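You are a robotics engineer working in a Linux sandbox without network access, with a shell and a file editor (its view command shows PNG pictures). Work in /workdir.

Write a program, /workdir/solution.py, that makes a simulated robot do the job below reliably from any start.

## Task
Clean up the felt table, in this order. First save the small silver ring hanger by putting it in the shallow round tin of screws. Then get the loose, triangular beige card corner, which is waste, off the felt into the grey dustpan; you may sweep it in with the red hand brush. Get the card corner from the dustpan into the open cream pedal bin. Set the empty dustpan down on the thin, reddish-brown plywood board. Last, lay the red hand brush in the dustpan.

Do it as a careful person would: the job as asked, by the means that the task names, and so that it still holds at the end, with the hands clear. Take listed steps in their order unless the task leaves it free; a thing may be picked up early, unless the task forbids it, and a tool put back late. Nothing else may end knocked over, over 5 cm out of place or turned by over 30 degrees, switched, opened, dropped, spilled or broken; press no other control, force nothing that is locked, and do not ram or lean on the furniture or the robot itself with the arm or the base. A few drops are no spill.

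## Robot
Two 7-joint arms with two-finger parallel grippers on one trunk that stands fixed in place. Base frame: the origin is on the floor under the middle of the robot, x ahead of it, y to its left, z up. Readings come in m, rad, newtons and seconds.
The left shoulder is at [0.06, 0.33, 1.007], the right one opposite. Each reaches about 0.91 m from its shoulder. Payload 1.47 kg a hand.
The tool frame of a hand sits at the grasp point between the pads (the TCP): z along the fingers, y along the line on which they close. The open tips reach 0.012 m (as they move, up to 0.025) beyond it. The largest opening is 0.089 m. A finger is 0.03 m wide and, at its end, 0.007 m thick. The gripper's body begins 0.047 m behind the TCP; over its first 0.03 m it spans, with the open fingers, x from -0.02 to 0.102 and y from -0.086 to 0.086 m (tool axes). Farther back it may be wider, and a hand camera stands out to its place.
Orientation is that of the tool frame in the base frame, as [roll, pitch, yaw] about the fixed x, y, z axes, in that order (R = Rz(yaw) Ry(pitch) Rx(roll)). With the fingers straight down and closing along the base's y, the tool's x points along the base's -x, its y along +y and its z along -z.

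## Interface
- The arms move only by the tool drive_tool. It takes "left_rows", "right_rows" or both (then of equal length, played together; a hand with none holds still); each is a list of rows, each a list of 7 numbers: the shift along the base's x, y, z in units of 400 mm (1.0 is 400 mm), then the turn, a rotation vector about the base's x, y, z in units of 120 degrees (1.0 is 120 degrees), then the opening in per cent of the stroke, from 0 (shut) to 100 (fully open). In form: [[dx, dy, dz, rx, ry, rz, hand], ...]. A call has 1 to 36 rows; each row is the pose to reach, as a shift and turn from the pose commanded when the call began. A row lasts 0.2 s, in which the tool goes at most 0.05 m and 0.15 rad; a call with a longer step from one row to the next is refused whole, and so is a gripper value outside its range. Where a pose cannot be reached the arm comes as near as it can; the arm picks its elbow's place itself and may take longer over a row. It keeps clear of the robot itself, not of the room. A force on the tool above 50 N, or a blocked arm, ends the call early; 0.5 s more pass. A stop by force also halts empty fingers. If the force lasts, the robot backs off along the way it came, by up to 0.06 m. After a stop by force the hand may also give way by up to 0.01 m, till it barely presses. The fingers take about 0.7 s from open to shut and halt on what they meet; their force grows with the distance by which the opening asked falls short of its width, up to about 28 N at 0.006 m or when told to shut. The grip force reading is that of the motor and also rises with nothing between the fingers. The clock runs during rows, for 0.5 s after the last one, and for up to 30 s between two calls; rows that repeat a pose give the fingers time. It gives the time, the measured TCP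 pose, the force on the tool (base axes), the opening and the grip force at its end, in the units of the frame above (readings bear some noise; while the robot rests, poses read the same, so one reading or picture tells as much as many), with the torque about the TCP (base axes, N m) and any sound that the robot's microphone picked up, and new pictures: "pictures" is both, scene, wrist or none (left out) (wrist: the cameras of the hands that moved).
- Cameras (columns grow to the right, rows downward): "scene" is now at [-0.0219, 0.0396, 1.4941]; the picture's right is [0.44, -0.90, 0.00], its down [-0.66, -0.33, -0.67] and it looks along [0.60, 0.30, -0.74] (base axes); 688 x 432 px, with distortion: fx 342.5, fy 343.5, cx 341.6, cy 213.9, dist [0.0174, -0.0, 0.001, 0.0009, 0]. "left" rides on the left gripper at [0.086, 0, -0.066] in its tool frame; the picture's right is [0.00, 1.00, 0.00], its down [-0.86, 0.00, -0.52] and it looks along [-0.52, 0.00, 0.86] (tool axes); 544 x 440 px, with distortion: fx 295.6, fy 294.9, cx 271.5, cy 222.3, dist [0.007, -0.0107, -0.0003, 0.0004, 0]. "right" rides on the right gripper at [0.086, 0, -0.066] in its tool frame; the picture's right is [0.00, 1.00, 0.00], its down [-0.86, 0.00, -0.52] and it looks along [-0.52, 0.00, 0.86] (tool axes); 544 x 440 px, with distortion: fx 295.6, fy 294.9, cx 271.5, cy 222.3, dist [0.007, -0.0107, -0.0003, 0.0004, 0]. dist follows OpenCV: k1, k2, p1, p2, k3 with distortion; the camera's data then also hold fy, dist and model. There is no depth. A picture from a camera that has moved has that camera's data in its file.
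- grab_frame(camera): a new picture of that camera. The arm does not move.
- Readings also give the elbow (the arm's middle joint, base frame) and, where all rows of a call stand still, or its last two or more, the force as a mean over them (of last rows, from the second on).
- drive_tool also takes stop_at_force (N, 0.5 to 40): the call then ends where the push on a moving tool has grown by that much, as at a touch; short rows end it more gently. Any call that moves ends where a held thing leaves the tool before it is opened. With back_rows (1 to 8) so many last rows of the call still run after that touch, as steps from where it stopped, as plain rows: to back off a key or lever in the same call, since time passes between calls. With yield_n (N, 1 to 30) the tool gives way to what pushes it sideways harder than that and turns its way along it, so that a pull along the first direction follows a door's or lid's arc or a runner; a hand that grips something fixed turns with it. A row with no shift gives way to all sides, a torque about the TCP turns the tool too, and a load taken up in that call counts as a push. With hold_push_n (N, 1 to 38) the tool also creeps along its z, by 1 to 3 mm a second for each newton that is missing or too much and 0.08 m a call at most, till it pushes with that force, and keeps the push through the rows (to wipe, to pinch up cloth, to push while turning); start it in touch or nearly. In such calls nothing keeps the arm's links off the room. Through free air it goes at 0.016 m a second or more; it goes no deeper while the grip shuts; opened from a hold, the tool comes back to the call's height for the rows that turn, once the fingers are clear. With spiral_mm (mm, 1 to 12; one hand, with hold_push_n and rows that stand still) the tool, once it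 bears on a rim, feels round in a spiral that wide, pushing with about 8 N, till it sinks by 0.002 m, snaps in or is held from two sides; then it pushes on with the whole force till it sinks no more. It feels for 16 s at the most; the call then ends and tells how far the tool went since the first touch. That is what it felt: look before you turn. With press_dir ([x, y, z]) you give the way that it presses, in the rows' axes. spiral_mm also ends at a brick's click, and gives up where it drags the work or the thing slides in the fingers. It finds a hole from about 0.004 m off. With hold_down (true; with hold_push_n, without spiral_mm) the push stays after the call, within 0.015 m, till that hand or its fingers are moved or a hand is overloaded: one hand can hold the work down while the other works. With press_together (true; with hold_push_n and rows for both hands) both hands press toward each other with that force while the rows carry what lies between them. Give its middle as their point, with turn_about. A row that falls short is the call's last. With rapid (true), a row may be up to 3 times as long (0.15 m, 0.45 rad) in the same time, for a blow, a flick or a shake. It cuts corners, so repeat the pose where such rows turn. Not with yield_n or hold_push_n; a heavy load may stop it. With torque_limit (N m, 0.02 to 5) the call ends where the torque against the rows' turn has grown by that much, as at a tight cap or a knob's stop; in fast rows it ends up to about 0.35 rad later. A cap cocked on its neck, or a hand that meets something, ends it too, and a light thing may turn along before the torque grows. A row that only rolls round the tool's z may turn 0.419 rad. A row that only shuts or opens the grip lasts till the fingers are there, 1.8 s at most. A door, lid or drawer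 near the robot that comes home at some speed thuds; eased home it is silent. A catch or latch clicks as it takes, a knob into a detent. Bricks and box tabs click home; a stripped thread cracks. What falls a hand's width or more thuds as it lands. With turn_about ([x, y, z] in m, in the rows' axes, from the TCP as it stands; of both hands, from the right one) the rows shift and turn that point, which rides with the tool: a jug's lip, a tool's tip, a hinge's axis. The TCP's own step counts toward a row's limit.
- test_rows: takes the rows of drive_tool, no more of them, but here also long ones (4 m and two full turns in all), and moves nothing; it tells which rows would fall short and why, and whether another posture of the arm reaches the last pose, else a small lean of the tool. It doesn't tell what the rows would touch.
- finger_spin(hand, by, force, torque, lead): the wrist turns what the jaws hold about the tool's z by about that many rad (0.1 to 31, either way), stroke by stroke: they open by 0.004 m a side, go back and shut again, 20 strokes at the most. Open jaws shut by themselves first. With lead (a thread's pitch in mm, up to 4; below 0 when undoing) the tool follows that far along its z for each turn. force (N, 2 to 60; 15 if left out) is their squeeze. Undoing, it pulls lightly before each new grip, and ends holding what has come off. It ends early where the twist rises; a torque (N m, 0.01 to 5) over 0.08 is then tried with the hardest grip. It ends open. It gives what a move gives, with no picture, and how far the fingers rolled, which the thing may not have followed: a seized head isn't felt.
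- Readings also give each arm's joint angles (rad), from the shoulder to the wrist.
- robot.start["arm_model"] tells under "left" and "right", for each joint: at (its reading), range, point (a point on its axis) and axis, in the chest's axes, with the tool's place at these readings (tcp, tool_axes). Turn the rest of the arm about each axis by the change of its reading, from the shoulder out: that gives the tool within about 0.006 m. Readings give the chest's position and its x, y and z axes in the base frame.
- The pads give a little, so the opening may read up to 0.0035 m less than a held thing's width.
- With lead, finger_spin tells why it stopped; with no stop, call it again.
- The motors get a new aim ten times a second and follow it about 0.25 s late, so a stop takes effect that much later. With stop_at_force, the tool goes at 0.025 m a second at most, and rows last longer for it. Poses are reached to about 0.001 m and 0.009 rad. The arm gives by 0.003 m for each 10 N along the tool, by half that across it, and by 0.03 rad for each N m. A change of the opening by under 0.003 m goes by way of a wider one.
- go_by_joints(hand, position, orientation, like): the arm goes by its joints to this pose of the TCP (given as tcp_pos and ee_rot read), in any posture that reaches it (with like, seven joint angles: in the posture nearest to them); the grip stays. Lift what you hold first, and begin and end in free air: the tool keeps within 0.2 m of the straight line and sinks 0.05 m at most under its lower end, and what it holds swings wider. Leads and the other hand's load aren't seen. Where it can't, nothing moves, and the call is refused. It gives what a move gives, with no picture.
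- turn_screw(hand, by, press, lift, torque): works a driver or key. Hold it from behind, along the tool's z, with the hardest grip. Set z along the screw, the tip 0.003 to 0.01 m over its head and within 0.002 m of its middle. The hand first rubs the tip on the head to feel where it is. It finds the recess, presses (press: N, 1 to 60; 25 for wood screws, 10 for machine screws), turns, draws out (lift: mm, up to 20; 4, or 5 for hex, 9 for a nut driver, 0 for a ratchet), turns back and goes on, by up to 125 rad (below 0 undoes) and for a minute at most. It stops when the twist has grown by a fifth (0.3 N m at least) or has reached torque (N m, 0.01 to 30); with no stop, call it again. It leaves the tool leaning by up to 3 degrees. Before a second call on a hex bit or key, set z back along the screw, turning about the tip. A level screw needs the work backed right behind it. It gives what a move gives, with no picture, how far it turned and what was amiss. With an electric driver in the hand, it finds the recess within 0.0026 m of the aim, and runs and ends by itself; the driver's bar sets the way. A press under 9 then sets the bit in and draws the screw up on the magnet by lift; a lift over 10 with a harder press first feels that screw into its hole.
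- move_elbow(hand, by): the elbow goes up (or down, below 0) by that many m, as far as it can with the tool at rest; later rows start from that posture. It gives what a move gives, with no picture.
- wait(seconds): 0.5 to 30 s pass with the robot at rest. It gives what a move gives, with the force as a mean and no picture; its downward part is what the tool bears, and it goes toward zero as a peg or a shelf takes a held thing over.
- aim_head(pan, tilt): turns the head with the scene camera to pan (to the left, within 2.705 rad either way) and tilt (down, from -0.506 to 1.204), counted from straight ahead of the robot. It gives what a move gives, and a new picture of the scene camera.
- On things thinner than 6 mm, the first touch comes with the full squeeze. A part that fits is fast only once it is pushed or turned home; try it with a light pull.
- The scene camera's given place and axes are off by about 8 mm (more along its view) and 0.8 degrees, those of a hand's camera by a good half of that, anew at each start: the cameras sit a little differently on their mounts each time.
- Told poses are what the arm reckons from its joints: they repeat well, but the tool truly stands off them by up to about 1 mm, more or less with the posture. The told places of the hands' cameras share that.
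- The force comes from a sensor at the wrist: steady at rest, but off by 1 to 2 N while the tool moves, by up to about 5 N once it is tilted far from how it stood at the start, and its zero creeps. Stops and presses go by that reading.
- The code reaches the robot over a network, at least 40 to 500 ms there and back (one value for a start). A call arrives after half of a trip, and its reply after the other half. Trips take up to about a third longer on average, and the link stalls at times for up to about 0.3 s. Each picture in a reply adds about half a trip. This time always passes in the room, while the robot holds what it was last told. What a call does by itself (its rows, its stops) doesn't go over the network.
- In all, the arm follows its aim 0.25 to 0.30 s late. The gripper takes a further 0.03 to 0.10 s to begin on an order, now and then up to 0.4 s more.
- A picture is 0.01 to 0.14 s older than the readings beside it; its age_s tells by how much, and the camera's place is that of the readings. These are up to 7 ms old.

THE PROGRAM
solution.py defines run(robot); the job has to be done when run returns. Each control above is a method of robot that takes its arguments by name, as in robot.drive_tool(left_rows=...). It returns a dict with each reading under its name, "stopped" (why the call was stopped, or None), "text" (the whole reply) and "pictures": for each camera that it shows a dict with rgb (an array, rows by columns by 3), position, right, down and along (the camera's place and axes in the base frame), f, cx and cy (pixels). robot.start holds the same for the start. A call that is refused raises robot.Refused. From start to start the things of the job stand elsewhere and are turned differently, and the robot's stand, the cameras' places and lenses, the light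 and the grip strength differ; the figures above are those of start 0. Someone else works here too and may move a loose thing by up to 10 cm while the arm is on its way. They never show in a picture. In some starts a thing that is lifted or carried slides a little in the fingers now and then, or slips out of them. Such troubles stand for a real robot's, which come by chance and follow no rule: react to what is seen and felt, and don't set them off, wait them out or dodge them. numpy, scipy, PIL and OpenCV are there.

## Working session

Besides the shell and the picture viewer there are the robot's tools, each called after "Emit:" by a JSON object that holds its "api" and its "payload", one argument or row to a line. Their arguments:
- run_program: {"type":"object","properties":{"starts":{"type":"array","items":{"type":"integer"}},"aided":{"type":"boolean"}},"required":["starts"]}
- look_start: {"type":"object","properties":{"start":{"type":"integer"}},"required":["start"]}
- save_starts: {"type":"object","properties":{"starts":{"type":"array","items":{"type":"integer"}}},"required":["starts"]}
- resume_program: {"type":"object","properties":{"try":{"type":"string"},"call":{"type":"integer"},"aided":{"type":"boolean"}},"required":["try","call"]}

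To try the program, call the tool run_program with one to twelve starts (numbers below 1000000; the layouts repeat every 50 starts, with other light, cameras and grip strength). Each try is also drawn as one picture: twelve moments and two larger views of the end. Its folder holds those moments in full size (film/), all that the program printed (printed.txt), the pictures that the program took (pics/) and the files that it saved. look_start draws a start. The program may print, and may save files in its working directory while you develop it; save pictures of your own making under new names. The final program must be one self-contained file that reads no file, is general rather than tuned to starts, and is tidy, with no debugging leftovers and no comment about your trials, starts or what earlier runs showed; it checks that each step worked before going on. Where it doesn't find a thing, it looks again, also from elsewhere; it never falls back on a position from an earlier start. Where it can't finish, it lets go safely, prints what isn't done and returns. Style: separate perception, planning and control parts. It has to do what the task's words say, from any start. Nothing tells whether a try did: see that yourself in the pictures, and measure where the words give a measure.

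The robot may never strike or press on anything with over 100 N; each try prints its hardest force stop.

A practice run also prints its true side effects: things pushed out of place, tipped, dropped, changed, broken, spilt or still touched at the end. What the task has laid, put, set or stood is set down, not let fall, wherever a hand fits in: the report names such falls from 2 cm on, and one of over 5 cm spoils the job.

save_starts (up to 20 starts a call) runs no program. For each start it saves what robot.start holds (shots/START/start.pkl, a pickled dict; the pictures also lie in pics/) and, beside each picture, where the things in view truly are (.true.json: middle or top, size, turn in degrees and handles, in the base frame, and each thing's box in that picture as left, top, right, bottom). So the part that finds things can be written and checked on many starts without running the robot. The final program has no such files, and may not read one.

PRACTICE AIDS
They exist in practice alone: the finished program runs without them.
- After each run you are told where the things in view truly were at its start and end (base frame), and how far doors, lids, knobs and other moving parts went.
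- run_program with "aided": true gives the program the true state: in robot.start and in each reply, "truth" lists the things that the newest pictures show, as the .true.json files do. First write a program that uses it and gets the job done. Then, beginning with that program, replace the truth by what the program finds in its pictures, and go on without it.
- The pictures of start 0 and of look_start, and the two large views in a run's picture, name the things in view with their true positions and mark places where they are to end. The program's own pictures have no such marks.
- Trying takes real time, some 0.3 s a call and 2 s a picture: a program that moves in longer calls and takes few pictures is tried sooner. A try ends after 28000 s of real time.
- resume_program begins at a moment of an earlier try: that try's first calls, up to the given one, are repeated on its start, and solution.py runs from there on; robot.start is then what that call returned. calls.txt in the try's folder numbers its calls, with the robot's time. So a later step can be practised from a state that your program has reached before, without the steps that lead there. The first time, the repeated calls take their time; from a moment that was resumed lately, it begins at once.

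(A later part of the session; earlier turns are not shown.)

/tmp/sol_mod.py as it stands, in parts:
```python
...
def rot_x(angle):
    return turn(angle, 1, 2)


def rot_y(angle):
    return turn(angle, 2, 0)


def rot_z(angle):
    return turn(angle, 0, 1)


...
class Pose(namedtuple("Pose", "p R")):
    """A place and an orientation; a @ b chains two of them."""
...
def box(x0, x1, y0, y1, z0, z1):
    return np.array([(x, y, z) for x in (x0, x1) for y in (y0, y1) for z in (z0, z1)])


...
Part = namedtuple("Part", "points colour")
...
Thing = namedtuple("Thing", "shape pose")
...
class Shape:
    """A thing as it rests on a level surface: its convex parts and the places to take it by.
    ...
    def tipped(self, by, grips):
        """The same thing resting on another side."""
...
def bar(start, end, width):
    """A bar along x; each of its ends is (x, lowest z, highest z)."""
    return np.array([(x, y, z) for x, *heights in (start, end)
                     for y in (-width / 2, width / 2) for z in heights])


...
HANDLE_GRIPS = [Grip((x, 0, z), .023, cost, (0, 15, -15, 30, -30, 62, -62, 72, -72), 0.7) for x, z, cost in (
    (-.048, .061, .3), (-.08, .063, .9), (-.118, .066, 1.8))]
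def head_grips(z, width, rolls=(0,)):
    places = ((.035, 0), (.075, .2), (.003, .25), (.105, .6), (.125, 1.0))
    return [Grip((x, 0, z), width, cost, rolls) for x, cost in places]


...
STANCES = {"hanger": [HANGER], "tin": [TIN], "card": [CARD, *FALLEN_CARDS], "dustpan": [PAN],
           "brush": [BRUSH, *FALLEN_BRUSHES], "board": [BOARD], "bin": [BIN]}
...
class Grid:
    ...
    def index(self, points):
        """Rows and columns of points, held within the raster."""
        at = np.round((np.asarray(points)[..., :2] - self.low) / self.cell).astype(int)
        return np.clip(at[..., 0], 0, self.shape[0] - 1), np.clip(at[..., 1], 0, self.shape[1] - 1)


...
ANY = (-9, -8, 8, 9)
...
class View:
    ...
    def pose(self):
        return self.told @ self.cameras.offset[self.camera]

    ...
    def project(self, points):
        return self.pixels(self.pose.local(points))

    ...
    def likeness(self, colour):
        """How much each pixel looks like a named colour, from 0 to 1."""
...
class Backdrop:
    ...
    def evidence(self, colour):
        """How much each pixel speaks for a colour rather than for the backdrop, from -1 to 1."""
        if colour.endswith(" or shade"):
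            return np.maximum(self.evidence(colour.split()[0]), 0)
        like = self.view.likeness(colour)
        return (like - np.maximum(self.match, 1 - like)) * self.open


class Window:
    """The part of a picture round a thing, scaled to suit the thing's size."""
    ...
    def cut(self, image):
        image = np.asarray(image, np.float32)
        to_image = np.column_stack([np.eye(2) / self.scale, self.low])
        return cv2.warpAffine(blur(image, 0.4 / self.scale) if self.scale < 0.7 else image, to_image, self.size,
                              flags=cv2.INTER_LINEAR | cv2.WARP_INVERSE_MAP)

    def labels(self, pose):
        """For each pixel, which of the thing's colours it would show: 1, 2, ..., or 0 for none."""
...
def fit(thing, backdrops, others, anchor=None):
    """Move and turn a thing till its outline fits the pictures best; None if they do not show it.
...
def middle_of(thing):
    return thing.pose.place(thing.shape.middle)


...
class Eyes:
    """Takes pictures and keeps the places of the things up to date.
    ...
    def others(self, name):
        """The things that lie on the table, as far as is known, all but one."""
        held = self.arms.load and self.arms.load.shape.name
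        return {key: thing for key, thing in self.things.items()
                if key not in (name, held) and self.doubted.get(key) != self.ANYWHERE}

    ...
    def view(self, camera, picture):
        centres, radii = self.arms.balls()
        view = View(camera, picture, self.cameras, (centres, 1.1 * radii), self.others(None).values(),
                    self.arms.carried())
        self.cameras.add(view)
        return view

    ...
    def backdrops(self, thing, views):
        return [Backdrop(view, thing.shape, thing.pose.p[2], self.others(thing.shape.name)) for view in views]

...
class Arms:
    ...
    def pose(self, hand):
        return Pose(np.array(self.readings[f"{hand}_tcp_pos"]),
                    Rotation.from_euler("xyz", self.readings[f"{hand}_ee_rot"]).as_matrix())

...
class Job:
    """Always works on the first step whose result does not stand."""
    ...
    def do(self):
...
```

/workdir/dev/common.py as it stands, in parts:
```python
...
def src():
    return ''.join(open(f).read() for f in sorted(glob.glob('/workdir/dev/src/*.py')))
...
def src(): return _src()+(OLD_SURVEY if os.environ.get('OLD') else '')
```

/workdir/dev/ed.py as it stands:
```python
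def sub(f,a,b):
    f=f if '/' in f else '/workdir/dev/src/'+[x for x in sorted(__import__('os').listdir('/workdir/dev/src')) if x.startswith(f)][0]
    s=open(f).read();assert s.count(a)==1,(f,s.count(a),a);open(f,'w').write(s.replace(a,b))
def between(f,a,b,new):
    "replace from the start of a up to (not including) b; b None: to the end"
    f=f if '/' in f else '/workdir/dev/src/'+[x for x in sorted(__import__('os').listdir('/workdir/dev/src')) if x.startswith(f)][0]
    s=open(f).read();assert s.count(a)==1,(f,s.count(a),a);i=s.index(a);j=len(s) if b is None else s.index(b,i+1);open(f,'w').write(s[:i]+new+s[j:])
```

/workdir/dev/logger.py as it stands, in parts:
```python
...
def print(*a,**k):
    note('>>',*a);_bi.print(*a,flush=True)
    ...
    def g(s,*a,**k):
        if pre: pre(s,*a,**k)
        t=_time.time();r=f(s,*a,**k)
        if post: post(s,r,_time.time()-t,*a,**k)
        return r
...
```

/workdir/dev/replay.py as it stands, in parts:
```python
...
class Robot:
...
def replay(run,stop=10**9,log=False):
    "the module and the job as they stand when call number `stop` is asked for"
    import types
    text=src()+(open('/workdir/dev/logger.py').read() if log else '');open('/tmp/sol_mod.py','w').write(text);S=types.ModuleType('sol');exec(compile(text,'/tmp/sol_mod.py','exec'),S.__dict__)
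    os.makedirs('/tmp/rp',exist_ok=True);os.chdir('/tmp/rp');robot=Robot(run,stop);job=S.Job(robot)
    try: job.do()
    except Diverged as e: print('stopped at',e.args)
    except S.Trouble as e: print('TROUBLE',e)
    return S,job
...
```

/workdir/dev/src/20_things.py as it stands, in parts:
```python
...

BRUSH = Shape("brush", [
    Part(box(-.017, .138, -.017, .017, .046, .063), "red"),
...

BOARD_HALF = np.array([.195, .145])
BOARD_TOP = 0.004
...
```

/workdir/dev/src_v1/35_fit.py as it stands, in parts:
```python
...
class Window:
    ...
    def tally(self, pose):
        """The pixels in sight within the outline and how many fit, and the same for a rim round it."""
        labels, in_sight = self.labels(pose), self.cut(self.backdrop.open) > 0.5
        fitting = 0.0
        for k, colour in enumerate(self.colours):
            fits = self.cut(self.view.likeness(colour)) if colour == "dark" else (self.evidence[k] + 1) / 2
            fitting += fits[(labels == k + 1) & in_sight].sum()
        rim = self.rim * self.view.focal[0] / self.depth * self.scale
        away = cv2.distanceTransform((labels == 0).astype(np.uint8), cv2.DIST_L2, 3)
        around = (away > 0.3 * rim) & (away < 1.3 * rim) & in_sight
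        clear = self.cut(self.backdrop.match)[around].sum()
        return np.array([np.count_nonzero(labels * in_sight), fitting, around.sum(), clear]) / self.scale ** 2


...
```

View /workdir/view/a.png

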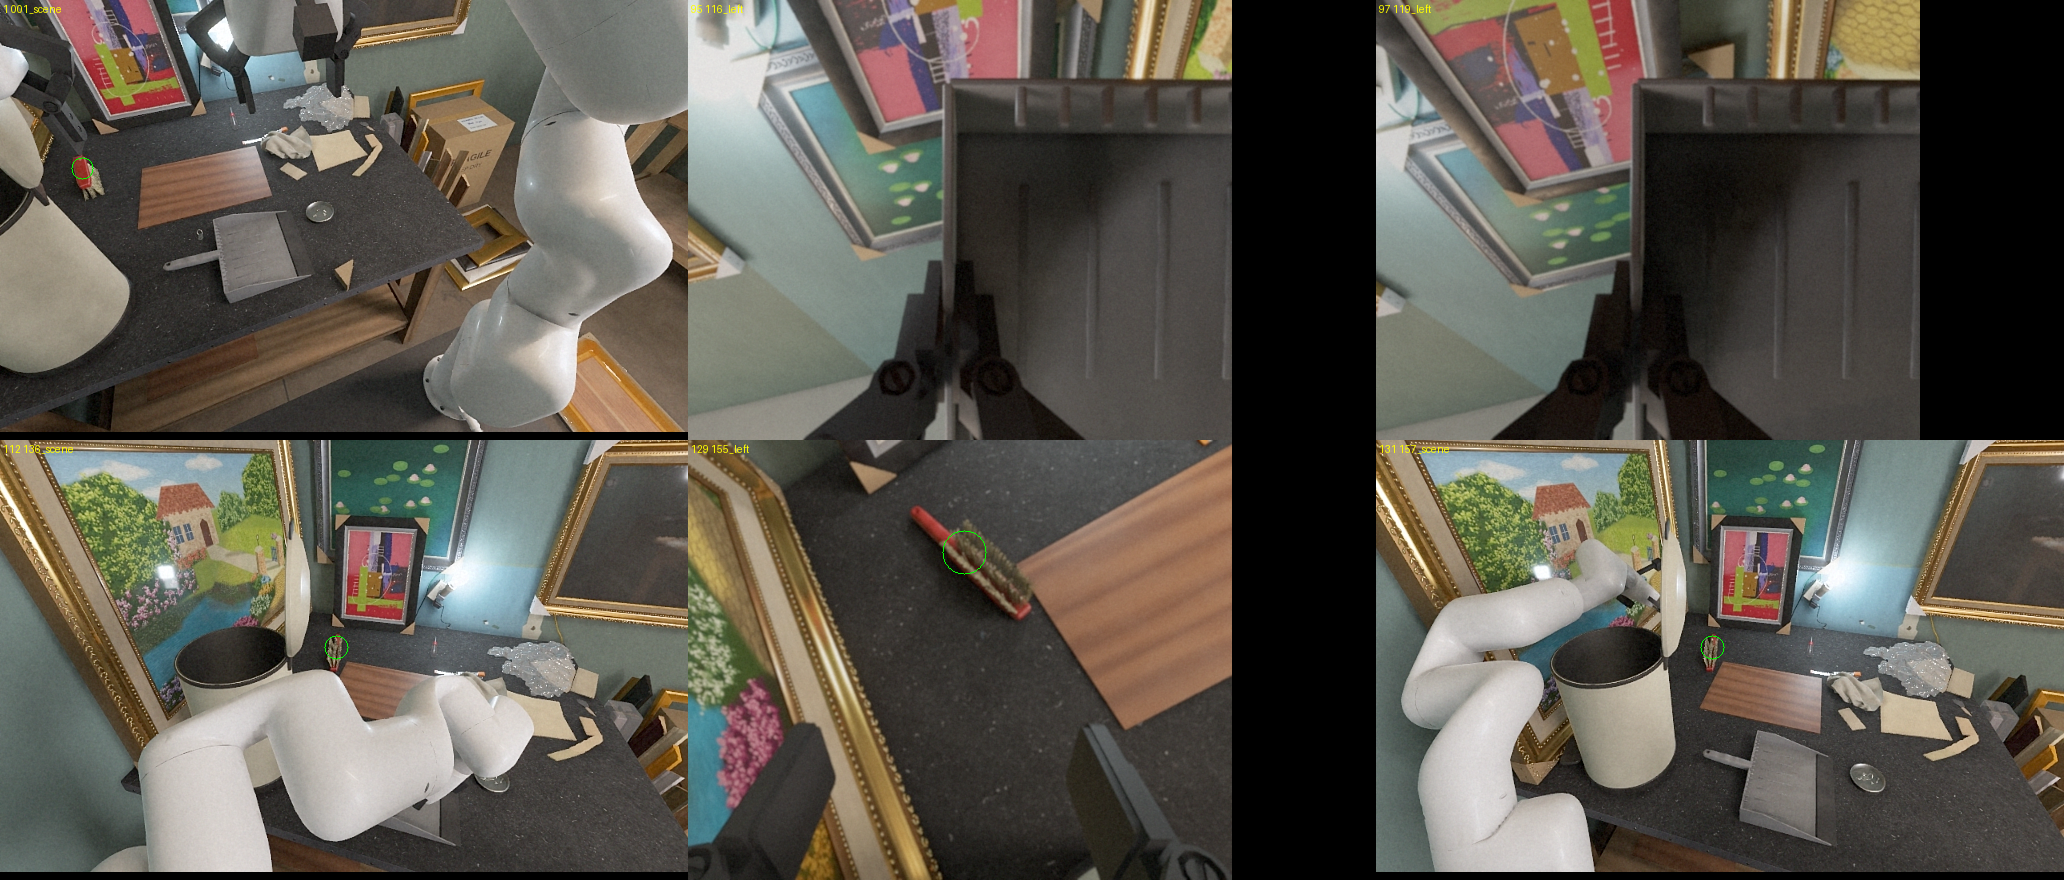

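```bash
cd /workdir/dev; cat > t46.py <<'E'
from replay import *
np.set_printoptions(precision=3,suppress=True,linewidth=200)
import types
run=sys.argv[1];stop=int(sys.argv[2]);first=int(sys.argv[3])
text=src();S=types.ModuleType('sol');exec(compile(text,'/tmp/sol_mod.py','exec'),S.__dict__)
robot=Robot(run,stop);job=S.Job(robot)
f=S.Eyes.counts
def counts(s,x):
    r=f(s,x)
    if x.thing.shape.name=='brush' and robot.k>=first:
        v=CUR[0];o=s.others('brush');red=[]
        for b in s.backdrops(x.thing,v):
            w=S.Window(b,x.thing);L=w.labels(x.thing.pose);ins=w.cut(b.open)>.5
            red.append([(int(((L==k+1)&ins).sum()/w.scale**2),round(float(((w.evidence[k]+1)/2)[(L==k+1)&ins].mean()),2)) for k,c in enumerate(w.colours) if ((L==k+1)&ins).any()])
        print(robot.k,S.STANCES['brush'].index(x.thing.shape),S.middle_of(x.thing)[:2],round(np.degrees(x.thing.pose.yaw)),'sc %.0f'%x.score,np.array(x[2:]),r,red)
    return r
S.Eyes.counts=counts;CUR=[None];g=S.Eyes.sightings
def sg(s,n,v): CUR[0]=v;return g(s,n,v)
S.Eyes.sightings=sg
try: job.do()
except Diverged as e: print('stopped',e.args)
E
OMP_NUM_THREADS=1 timeout 500 python3 t46.py 049_start46 170 110 | awk '$1==112||$1==129||$1==169||$1=="stopped"' | cut -c1-220; sed -n 1,140p src/30*.py | grep -n "COLOURS\|bristle\|red\|def likeness" 
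```

```text
112 0 [0.959 0.321] -166 sc -127 [0.123 0.636 0.24 ] False [[], [(0, 0.95), (155, 0.11)]]
112 1 [0.928 0.425] -59 sc 44 [0.792 0.685 0.045] False [[], [(76, 0.8), (4, 0.1)]]
112 1 [0.945 0.306] 15 sc 53 [0.635 0.617 0.32 ] False [[], [(130, 0.91), (59, 0.0)]]
112 2 [0.939 0.368] 0 sc 88 [0.71  0.69  0.236] False [[], [(162, 0.88), (40, 0.0)]]
112 2 [0.962 0.337] 23 sc 65 [0.64  0.693 0.372] False [[], [(168, 0.86), (61, 0.01)]]
112 3 [0.931 0.304] 26 sc 131 [0.853 0.659 0.254] False [[], [(184, 0.85), (0, 0.02)]]
112 3 [0.9   0.371] -15 sc 112 [0.808 0.669 0.121] False [[], [(182, 0.8), (2, 0.06)]]
129 0 [1.218 0.278] 159 sc -2566 [0.149 0.535 1.   ] False [[(243, 0.08), (351, 0.06)], [(527, 0.75), (2034, 0.0)]]
169 0 [ 0.939 -0.453] 170 sc 2060 [0.984 0.576 0.36 ] False [[], [(2256, 0.99), (1, 0.0)]]
169 0 [ 0.838 -0.436] -8 sc 1353 [0.812 0.591 0.28 ] False [[(352, 0.0)], [(2095, 0.95), (7, 0.0)]]
169 1 [ 0.938 -0.431] -179 sc 2447 [0.96  0.521 0.4  ] False [[], [(2626, 0.97), (41, 0.0)]]
169 1 [ 0.937 -0.434] 178 sc 2440 [0.95  0.5   0.459] True [[], [(2693, 0.96), (28, 0.0)]]
169 2 [ 0.827 -0.412] -15 sc 1133 [0.664 0.706 0.44 ] False [[(997, 0.0)], [(2480, 0.93), (18, 0.0)]]
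169 2 [ 0.844 -0.387] -90 sc 1292 [0.727 0.646 0.48 ] True [[(11, 0.0)], [(2360, 0.88), (490, 0.0)]]
169 2 [ 0.894 -0.404] -129 sc 944 [0.697 0.474 0.52 ] True [[], [(1795, 0.93), (590, 0.0)]]
stopped (170, 'drive_tool')
39:# For each colour, the bounds (none, full, full, none) on brightness, red, yellow and red less yellow.
40:COLOURS = {
50:    "red": (ANY, (.35, .6, 8, 9), ANY, (.25, .42, 8, 9)),
51:    "bristle": ((-.5, .1, 8, 9), (-.03, .01, .15, .3), (.07, .13, .36, .45), (-9, -8, -.09, -.04)),
```

```bash
cd /workdir/dev; cat src/30*.py
```

```text
# ======================================================================================
# Perception: cameras
# ======================================================================================

class Grid:
    """A raster laid over a level plane; rows run along x and columns along y."""

    def __init__(self, low, high, cell):
        self.low, self.cell = np.array(low[:2], float), cell
        self.shape = tuple(np.ceil((np.array(high[:2]) - self.low) / cell).astype(int))

    def points(self, z):
        x, y = (self.low[k] + self.cell * np.arange(self.shape[k]) for k in (0, 1))
        return np.stack(np.broadcast_arrays(x[:, None], y[None, :], z), -1)

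    def point(self, row, col, z):
        return np.stack(np.broadcast_arrays(self.low[0] + self.cell * np.asarray(row),
                                            self.low[1] + self.cell * np.asarray(col), z), -1)

    def index(self, points):
        """Rows and columns of points, held within the raster."""
        at = np.round((np.asarray(points)[..., :2] - self.low) / self.cell).astype(int)
        return np.clip(at[..., 0], 0, self.shape[0] - 1), np.clip(at[..., 1], 0, self.shape[1] - 1)


def blur(image, sigma):
    return cv2.GaussianBlur(np.asarray(image, np.float32), (0, 0), sigma)


def grow(mask, by):
    """Dilate a mask by so many pixels, or erode it if that is below zero."""
    disc = cv2.getStructuringElement(cv2.MORPH_ELLIPSE, (2 * abs(by) + 1,) * 2)
    return (cv2.dilate if by > 0 else cv2.erode)(mask.astype(np.uint8), disc) > 0


ANY = (-9, -8, 8, 9)
# For each colour, the bounds (none, full, full, none) on brightness, red, yellow and red less yellow.
COLOURS = {
    "felt": ((-9, -8, .25, .5), (-.16, -.1, .06, .12), (-.3, -.2, .07, .14), ANY),
    "dark": ((-9, -8, .3, .6), (-.2, -.12, .1, .18), (-.3, -.2, .15, .25), ANY),
    "grey": ((-.05, .25, 8, 9), (-.13, -.07, .04, .09), (-.2, -.12, .03, .08), ANY),
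    "steel": ((.05, .35, 8, 9), (-.17, -.12, .04, .09), (-.12, -.06, .11, .17), ANY),
    "cream": ((.45, .8, 8, 9), (-.12, -.07, .06, .1), (-.05, 0, .15, .21), ANY),
    "wood": ((-.4, -.1, 8, 9), (.05, .13, .48, .6), (-.1, -.03, .42, .5), (-.03, .02, .22, .32)),
    "sheen": ((1.0, 1.3, 8, 9), (-.04, 0, .2, .3), (-.2, -.12, .05, .12), (-.03, 0, .22, .32)),
    "card": ((-.5, -.1, 1.3, 1.5), (.05, .1, .2, .26), (.1, .16, .36, .45), (-.26, -.19, -.05, -.01)),
    "pale": ((-.5, -.1, 1.35, 1.6), (-.02, .04, .2, .26), (.1, .16, .36, .45), (-.28, -.21, -.05, -.01)),
    "red": (ANY, (.35, .6, 8, 9), ANY, (.25, .42, 8, 9)),
    "bristle": ((-.5, .1, 8, 9), (-.03, .01, .15, .3), (.07, .13, .36, .45), (-9, -8, -.09, -.04)),
    "gold": (ANY, (.03, .1, .5, .6), (.4, .5, 8, 9), (-9, -8, -.15, -.08)),
}
# How a colour may also look in some light, and how much that counts.
OTHER_LOOKS = {"wood": ("sheen", 1.0), "card": ("pale", 0.74)}


def edge_field(image, faint):
    """The direction of the edges in an image as two rasters; edges fainter than a level count less."""
    gx, gy = (cv2.Sobel(blur(image, 0.8), cv2.CV_32F, k, 1 - k) / 8 for k in (0, 1))
    strength = gx * gx + gy * gy + faint ** 2
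    return (gx * gx - gy * gy) / strength, 2 * gx * gy / strength


def paint(image, outline, value):
    if outline is not None:
        cv2.fillConvexPoly(image, cv2.convexHull(np.round(outline * 8).astype(np.int32)), value, shift=3)


class View:
    """One picture without its lens distortion, the camera's place, and what the robot leaves in sight."""

    NEAR = 0.03

    def __init__(self, camera, picture, cameras, robot_balls, things=(), carried=()):
        self.camera, self.cameras = camera, cameras
        axes = np.stack([picture[k] for k in ("right", "down", "along")], 1)
        self.told = Pose(np.array(picture["position"]), Rotation.from_matrix(axes).as_matrix())
        self.focal = np.array([picture["f"], picture.get("fy", picture["f"])])
        self.centre = np.array([picture["cx"], picture["cy"]])
        self.size = picture["rgb"].shape[:2]
        lens = np.vstack([np.column_stack([np.diag(self.focal), self.centre]), UP])
        dist = np.array(picture.get("dist", np.zeros(5)), float)
        self.rgb, framed = (cv2.undistort(np.ascontiguousarray(image), lens, dist)
                            for image in (picture["rgb"], np.ones(self.size, np.float32)))
        self.free = grow(framed > 0.99, -1) & ~self.cover(*robot_balls) & ~self.shadow(carried, 0, 0.008)
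        self.close = self.told.p[2] < TABLE + 0.33 or any(
            shape is BIN and norm((pose.p - self.told.p)[:2]) < 0.28 for shape, pose in things)
        self.colour = self.against_felt(self.free & ~self.shadow(things, 0))
        self.likenesses = {}

    @property
    def pose(self):
        return self.told @ self.cameras.offset[self.camera]

    def pixels(self, local):
        """Pixels of points given in the camera's frame; those behind it lie far outside."""
        return np.clip(local[..., :2] / np.maximum(local[..., 2:], 1e-4), -50, 50) * self.focal + self.centre

    def project(self, points):
        return self.pixels(self.pose.local(points))

    def outline(self, local):
        """The pixels that span a convex body given in the camera's frame; None if it lies behind."""
        ahead = local[:, 2] > self.NEAR
        if ahead.all():
            return self.pixels(local)
        if not ahead.any():
            return None
        front, back = local[ahead][:, None], local[~ahead][None]
        cuts = front + (back - front) * (front[..., 2:] - self.NEAR) / (front[..., 2:] - back[..., 2:])
        return self.pixels(np.vstack([local[ahead], cuts.reshape(-1, 3)]))

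    def on_plane(self, pixels, z):
        flat = (np.asarray(pixels, float) - self.centre) / self.focal
        return meet_plane(self.pose, np.column_stack([flat, np.ones(len(flat))]), z)

    def cover(self, centres, radii):
        """The mask of the pixels that balls cover."""
        mask = np.zeros(self.size, np.uint8)
        for centre, radius in zip(self.pose.local(centres), radii):
            if norm(centre) > 1.2 * radius:
                side = unit(np.cross(centre, [0.01, 1.0, 0.0]))
                axes = np.stack([side, np.cross(unit(centre), side), unit(centre)])
                wide = radius / np.sqrt(1 - (radius / norm(centre)) ** 2)
                paint(mask, self.outline(centre + ring(wide, 0, 12) @ axes), 1)
        return mask > 0

    def shadow(self, things, above, margin=0.005):
        """The mask of the pixels taken up by those parts of some things that reach above a height."""
        mask = np.zeros(self.size, np.uint8)
        for shape, pose in things:
            for part in shape.parts:
                points = pose.place(part.points)
                if points[:, 2].max() > above:
                    swollen = part.points + margin * np.sign(part.points - part.points.mean(0))
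                    paint(mask, self.outline(self.pose.local(pose.place(swollen))), 1)
        return mask > 0

    def sample(self, image, points):
        """The values of an image at a raster of points, and zero where these are out of sight."""
        uv = self.project(points).astype(np.float32)
        return cv2.remap(np.asarray(image, np.float32), uv[..., 0], uv[..., 1], cv2.INTER_LINEAR)

    def against_felt(self, bare):
        """Logarithms of brightness, red over green and green over blue, all taken from the felt's."""
        r, g, b = np.moveaxis(np.log(blur(self.rgb, 0.6) + 5), 2, 0)
        colour = np.stack([(r + 2 * g + b) / 4, blur(r - g, 0.7), blur(g - b, 0.7)])
        rows, cols = (a.ravel() for a in np.mgrid[0:self.size[0]:6, 0:self.size[1]:6])
        spots = self.on_plane(np.stack([cols, rows], 1), TABLE)
        near = bare[rows, cols] & (spots[:, 0] > 0.15) & (norm(spots[:, :2]) < 1.2)
        values = colour[:, rows, cols].T
        usual, leeway = self.cameras.felt.get(self.camera, np.array([np.log(52), 0.03, 0.03])), 0.07
        if self.camera not in self.cameras.felt:
            leeway = 0.22
        values = values[near & (abs(values[:, 1:] - usual[1:]).max(1) < leeway) & (abs(values[:, 0] - usual[0]) < 0.8)]
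        if len(values) >= 80:
            darkest = values[values[:, 0] <= np.percentile(values[:, 0], 40)]
            off = abs(values - np.median(darkest, 0)) / (0.5, 0.06, 0.06)
            usual = np.median(values[off.max(1) <= max(1, off.max(1).min())], 0)
            self.cameras.felt.setdefault(self.camera, usual)
        return colour - usual.astype(np.float32)[:, None, None]

    def likeness(self, colour):
        """How much each pixel looks like a named colour, from 0 to 1."""
        if colour not in self.likenesses:
            like = self.standing_out() if colour == "mirror" else self.within(colour)
            if colour in OTHER_LOOKS:
                look, weight = OTHER_LOOKS[colour]
                like = np.maximum(like, weight * self.within(look))
            self.likenesses[colour] = like
        return self.likenesses[colour]

    def within(self, colour):
        light, red, yellow = self.colour
        ramps = [np.minimum((value - a) / (b - a), (d - value) / (d - c))
                 for value, (a, b, c, d) in zip((light, red, yellow, red - yellow), COLOURS[colour])]
        glare = 0.8 * (colour in ("cream", "steel", "grey", "sheen")) * (self.rgb.min(2) > 235)
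        return np.clip(np.minimum.reduce(ramps), glare, 1).astype(np.float32)

    def standing_out(self):
        """How much each pixel differs from what lies round it; a shadow on the felt does not count."""
        size = 2 * int(0.03 * self.focal[0] / max(self.pose.p[2] - TABLE, 0.12)) + 1
        light, red = self.colour[:2]
        usual_light, usual_red = (
            (cv2.medianBlur(np.clip(128 + gain * value, 0, 255).astype(np.uint8), size) - np.float32(127.5)) / gain
            for value, gain in ((light, 50), (red, 100)))
        contrast = np.maximum(light - usual_light, (usual_light - light) * (usual_light > 0.4))
        contrast = np.maximum(contrast, 1.5 * (usual_red - red))
        return np.clip((contrast - 0.1) / 0.25, 0, 1) * np.clip((0.2 - red) / 0.08, 0, 1)

    @cached_property
    def edges(self):
        return edge_field(self.colour[0], 0.015)

    @cached_property
    def felt(self):
        """The mask of what looks like felt, with its speckles."""
        return cv2.medianBlur(self.likeness("felt"), 5) > 0.2


def meet_plane(camera, rays, z):
    world = rays @ camera.R.T
    return camera.p + world * ((z - camera.p[2]) / np.minimum(world[:, 2], -1e-3))[:, None]


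class Cameras:
    """Finds how each camera truly sits, by making all pictures agree on the felt's speckles."""

    CAMERAS = ("scene", "left", "right")
    SPREAD = np.array([[.006, .006, .010, .010, .010, .010]] + [[.003, .003, .005, .005, .005, .005]] * 2)
    GRID = Grid((0.0, -1.2), (1.3, 1.2), 0.002)
    PATCH, SEARCH = 22, 26

    def __init__(self):
        self.errors = np.zeros((3, 6))
        self.offset = self.offsets(self.errors)
        self.felt, self.maps, self.ties, self.tied = {}, [], [], []

    def offsets(self, errors):
        return {camera: Pose(e[:3], Rotation.from_rotvec(e[3:]).as_matrix())
                for camera, e in zip(self.CAMERAS, errors)}

    def speckles(self, view):
        """The fine pattern of the felt, seen from above, and where it is in plain sight."""
        points = self.GRID.points(TABLE)
        light = view.sample(view.colour[0], points)
        pattern = np.clip(blur(light, 0.9) - blur(light, 3.5), -0.12, 0.12)
        near = norm(points - view.pose.p) < 1.35
        plain = (view.sample(grow(view.free & ~grow(grow(~view.felt, -3), 4), -2), points) > 0.99) & near
        return pattern * plain, plain

    def add(self, view):
        """Tie a picture to the earlier ones and solve for the mounts again, unless its kind is well tied."""
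        kind = (view.camera, view.pose.p[2] < TABLE + 0.3)
        if self.tied.count(kind) >= (4 if view.camera == "scene" else 2):
            return
        pattern, plain = self.speckles(view)
        entry, ties = (view, view.pose, pattern, plain), len(self.ties)
        shared = [np.count_nonzero(plain & other[3]) for other in self.maps]
        for k in np.argsort(shared)[::-1][:4]:
            self.tie(entry, self.maps[k])
        if len(self.ties) > ties or len(self.maps) < 5:
            self.maps.append(entry)
            self.tied.append(kind)
        if len(self.ties) > ties:
            solved = least_squares(self.misfit, (self.errors / self.SPREAD).ravel(), max_nfev=15)
            self.errors = solved.x.reshape(3, 6) * self.SPREAD
            self.offset = self.offsets(self.errors)

    def tie(self, first, second):
        half, reach = self.PATCH, self.PATCH + self.SEARCH
        share = cv2.blur((first[3] & second[3]).astype(np.float32), (2 * half + 1,) * 2)
        rows, cols = np.nonzero(share[reach:-reach:half, reach:-reach:half] > 0.8)
        pairs = []
        for k in np.unique(np.linspace(0, len(rows) - 1, min(len(rows), 70)).astype(int)):
            row, col = reach + rows[k] * half, reach + cols[k] * half
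            patch = first[2][row - half:row + half + 1, col - half:col + half + 1]
            field = second[2][row - reach:row + reach + 1, col - reach:col + reach + 1]
            score = cv2.matchTemplate(field, patch, cv2.TM_CCORR_NORMED)
            r, c = np.unravel_index(score.argmax(), score.shape)
            if 0 < r < len(score) - 1 and 0 < c < len(score) - 1 and score[r, c] > 5 * score.std():
                dr, dc = (0.5 * (a - b) / (a + b - 2 * score[r, c]) for a, b in (
                    (score[r - 1, c], score[r + 1, c]), (score[r, c - 1], score[r, c + 1])))
                pairs.append((row, col, row + r + dr - self.SEARCH, col + c + dc - self.SEARCH))
        if len(pairs) >= 4:
            pairs = np.array(pairs)
            self.ties.append([(view, pose.local(self.GRID.point(*pairs[:, k:k + 2].T, TABLE)))
                              for k, (view, pose, _, _) in ((0, first), (2, second))])

    def misfit(self, scaled):
        offset = self.offsets(scaled.reshape(3, 6) * self.SPREAD)
        parts = [scaled]
        for tie in self.ties:
            a, b = (meet_plane(view.told @ offset[view.camera], rays, TABLE) for view, rays in tie)
            gap = (a - b)[:, :2].ravel() / 0.003
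            parts.append(gap / (1 + gap ** 2) ** 0.3 * min(1.0, np.sqrt(15 / len(a))))
        return np.concatenate(parts)
```

```bash
cd /workdir/dev; cat > t46b.py <<'E'
from replay import *
import types
text=src();S=types.ModuleType('sol');exec(compile(text,'/tmp/sol_mod.py','exec'),S.__dict__)
robot=Robot('049_start46',130);job=S.Job(robot);V=[]
g=S.Eyes.find
def sg(s,n,v):
    if n=='brush' and robot.k in(112,129): V.append(v[-1])
    return g(s,n,v)
S.Eyes.find=sg
try: job.do()
except Diverged as e: print('stopped',e.args)
rows=[]
for v in V[-2:]:
    u=v.project(np.array([1.074,.353,.83])).astype(int);h=90 if v.camera!='scene' else 30;sl=np.s_[max(u[1]-h,0):u[1]+h,u[0]-h:u[0]+h]
    ims=[v.rgb[sl]]+[np.dstack([255*v.likeness(c)[sl]]*3).astype(np.uint8) for c in('red','bristle','felt','wood')]
    rows.append(np.hstack([cv2.resize(i,(300,300),interpolation=cv2.INTER_NEAREST) for i in ims]))
    b=job.eyes.backdrops(job.eyes.things['brush'],[v])
    for k,sh in enumerate(S.STANCES['brush']):
        R=S.rot_z(np.radians(-167));th=S.Thing(sh,S.Pose(np.append((np.array([1.074,.353,0])-R@sh.middle)[:2],.8),R));x=S.fit(th,b,job.eyes.others('brush'));print(v.camera,k,x and (S.middle_of(x.thing).round(3),np.round(x[1:],2)))
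    P=v.colour[:,sl[0],sl[1]].reshape(3,-1).T;m=(v.likeness('felt')[sl]<.3).ravel()&(v.likeness('red')[sl]<.3).ravel()&(v.likeness('wood')[sl]<.3).ravel();print(np.percentile(P[m],(10,50,90),axis=0).round(2))
cv2.imwrite('/workdir/view/a.png',np.vstack(rows)[...,::-1])
E
OMP_NUM_THREADS=1 timeout 500 python3 t46b.py
```

```text
stopped (130, 'grab_frame')
scene 0 (array([0.969, 0.324, 0.838]), array([-119.66,    0.14,    0.64,    0.27]))
scene 1 (array([1.066, 0.367, 0.818]), array([33.31,  0.55,  0.86,  0.62]))
scene 2 (array([1.066, 0.339, 0.818]), array([-11.48,   0.48,   0.66,   0.69]))
scene 3 (array([1.05 , 0.354, 0.835]), array([111.26,   0.77,   0.78,   0.68]))
[[-0.69 -0.01  0.01]
 [ 0.55  0.05  0.17]
 [ 1.2   0.17  0.27]]
left 0 (array([1.134, 0.375, 0.838]), array([-2.15492e+03,  2.10000e-01,  6.90000e-01,  1.00000e+00]))
left 1 (array([1.099, 0.346, 0.818]), array([372.39,   0.53,   0.81,   1.  ]))
left 2 (array([1.089, 0.352, 0.818]), array([-1.00582e+03,  4.20000e-01,  7.50000e-01,  1.00000e+00]))
left 3 (array([1.076, 0.35 , 0.835]), array([1.22056e+03, 6.30000e-01, 8.20000e-01, 1.00000e+00]))
[[-0.78 -0.08 -0.07]
 [ 0.46  0.06  0.17]
 [ 0.83  0.21  0.32]]
```

View /workdir/view/a.png

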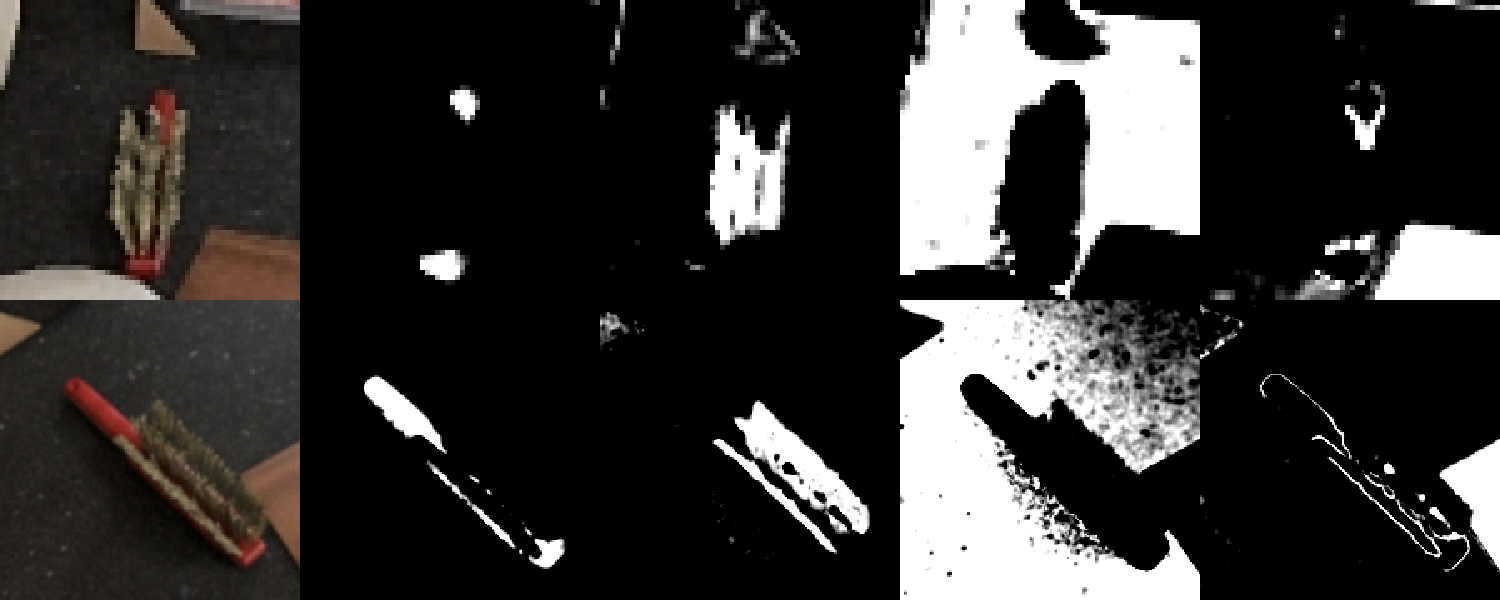

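```bash
cd /workdir/dev; cat ed.py; python3 - <<'E'
from ed import *
between('20','BRUSH = Shape("brush", [','BOARD_HALF =','''def brush_parts(head, bristles):
    return [Part(box(-.017, .138, -.017, .017, .046, .063), head),
            Part(bar((.005, .049, .069), (-.135, .057, .076), .022), "red"),
            Part(box(-.012, .14, -.018, .018, 0, .046), bristles)]


BRUSH = Shape("brush", brush_parts("red", "bristle"), head_grips(.056, .035, (0, 12, -12, 22, -22, 30, -30))
              + HANDLE_GRIPS, leans=(0, 15, -15, 30, -30, 45, 58, 70))
FALLEN_BRUSHES = [
    *(BRUSH.tipped(rot_x(side * np.pi / 2), head_grips(.0315, .06) + HANDLE_GRIPS) for side in (1, -1)),
    Shape("brush", brush_parts("red or shade", "tufts"), leans=BRUSH.leans).tipped(
        rot_x(np.pi) @ rot_y(-0.05), head_grips(.035, .03) + HANDLE_GRIPS)]

''')
sub('30','''    "gold": (ANY,''','''    "tufts": ((-.5, .1, 8, 9), (-.03, .01, .15, .3), (.07, .13, .36, .45), (-9, -8, -.09, -.04)),
    "gold": (ANY,''')
sub('30','''"card": ("pale", 0.74)}''','''"card": ("pale", 0.74), "tufts": ("red", 0.6)}''')
sub('35','''        rim = self.rim * self.view''','''        if "red" in self.colours:  # Without any red, bristles may as well be scraps of cardboard.
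            fitting = min(fitting, 12 * self.cut(self.view.likeness("red"))[(labels > 0) & in_sight].sum())
        rim = self.rim * self.view''')
E
grep -n -A14 "^def brush_parts" src/20*; OMP_NUM_THREADS=1 timeout 500 python3 t46.py 049_start46 170 110 | cut -c1-220
```

```text
def sub(f,a,b):
    f=f if '/' in f else '/workdir/dev/src/'+[x for x in sorted(__import__('os').listdir('/workdir/dev/src')) if x.startswith(f)][0]
    s=open(f).read();assert s.count(a)==1,(f,s.count(a),a);open(f,'w').write(s.replace(a,b))
def between(f,a,b,new):
    "replace from the start of a up to (not including) b; b None: to the end"
    f=f if '/' in f else '/workdir/dev/src/'+[x for x in sorted(__import__('os').listdir('/workdir/dev/src')) if x.startswith(f)][0]
    s=open(f).read();assert s.count(a)==1,(f,s.count(a),a);i=s.index(a);j=len(s) if b is None else s.index(b,i+1);open(f,'w').write(s[:i]+new+s[j:])
123:def brush_parts(head, bristles):
124-    return [Part(box(-.017, .138, -.017, .017, .046, .063), head),
125-            Part(bar((.005, .049, .069), (-.135, .057, .076), .022), "red"),
126-            Part(box(-.012, .14, -.018, .018, 0, .046), bristles)]
127-
128-
129-BRUSH = Shape("brush", brush_parts("red", "bristle"), head_grips(.056, .035, (0, 12, -12, 22, -22, 30, -30))
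130-              + HANDLE_GRIPS, leans=(0, 15, -15, 30, -30, 45, 58, 70))
131-FALLEN_BRUSHES = [
132-    *(BRUSH.tipped(rot_x(side * np.pi / 2), head_grips(.0315, .06) + HANDLE_GRIPS) for side in (1, -1)),
133-    Shape("brush", brush_parts("red or shade", "tufts"), leans=BRUSH.leans).tipped(
134-        rot_x(np.pi) @ rot_y(-0.05), head_grips(.035, .03) + HANDLE_GRIPS)]
135-
136-BOARD_HALF = np.array([.195, .145])
137-BOARD_TOP = 0.004
112 0 [0.959 0.321] -166 sc -127 [0.123 0.636 0.24 ] False [[], [(0, 0.95), (155, 0.11)]]
112 1 [0.928 0.425] -59 sc 44 [0.    0.685 0.045] False [[], [(76, 0.8), (4, 0.1)]]
112 1 [0.945 0.306] 15 sc 53 [0.    0.617 0.32 ] False [[], [(130, 0.91), (59, 0.0)]]
112 2 [0.939 0.368] 0 sc 88 [0.    0.69  0.236] False [[], [(162, 0.88), (40, 0.0)]]
112 2 [0.962 0.337] 23 sc 65 [0.    0.693 0.372] False [[], [(168, 0.86), (61, 0.01)]]
112 3 [0.913 0.33 ] 7 sc 123 [0.    0.622 0.24 ] False [[], [(2, 0.5), (167, 0.86)]]
112 3 [0.91  0.372] -14 sc 106 [0.    0.694 0.211] False [[], [(4, 0.5), (202, 0.76)]]
129 0 [1.218 0.278] 159 sc -2566 [0.    0.535 1.   ] False [[(243, 0.08), (351, 0.06)], [(527, 0.75), (2034, 0.0)]]
129 3 [1.078 0.35 ] -166 sc 1784 [0.679 0.803 1.   ] True [[(20, 0.59), (205, 0.66)], [(790, 0.8), (255, 0.6), (3786, 0.65)]]
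stopped (130, 'drive_tool')
```

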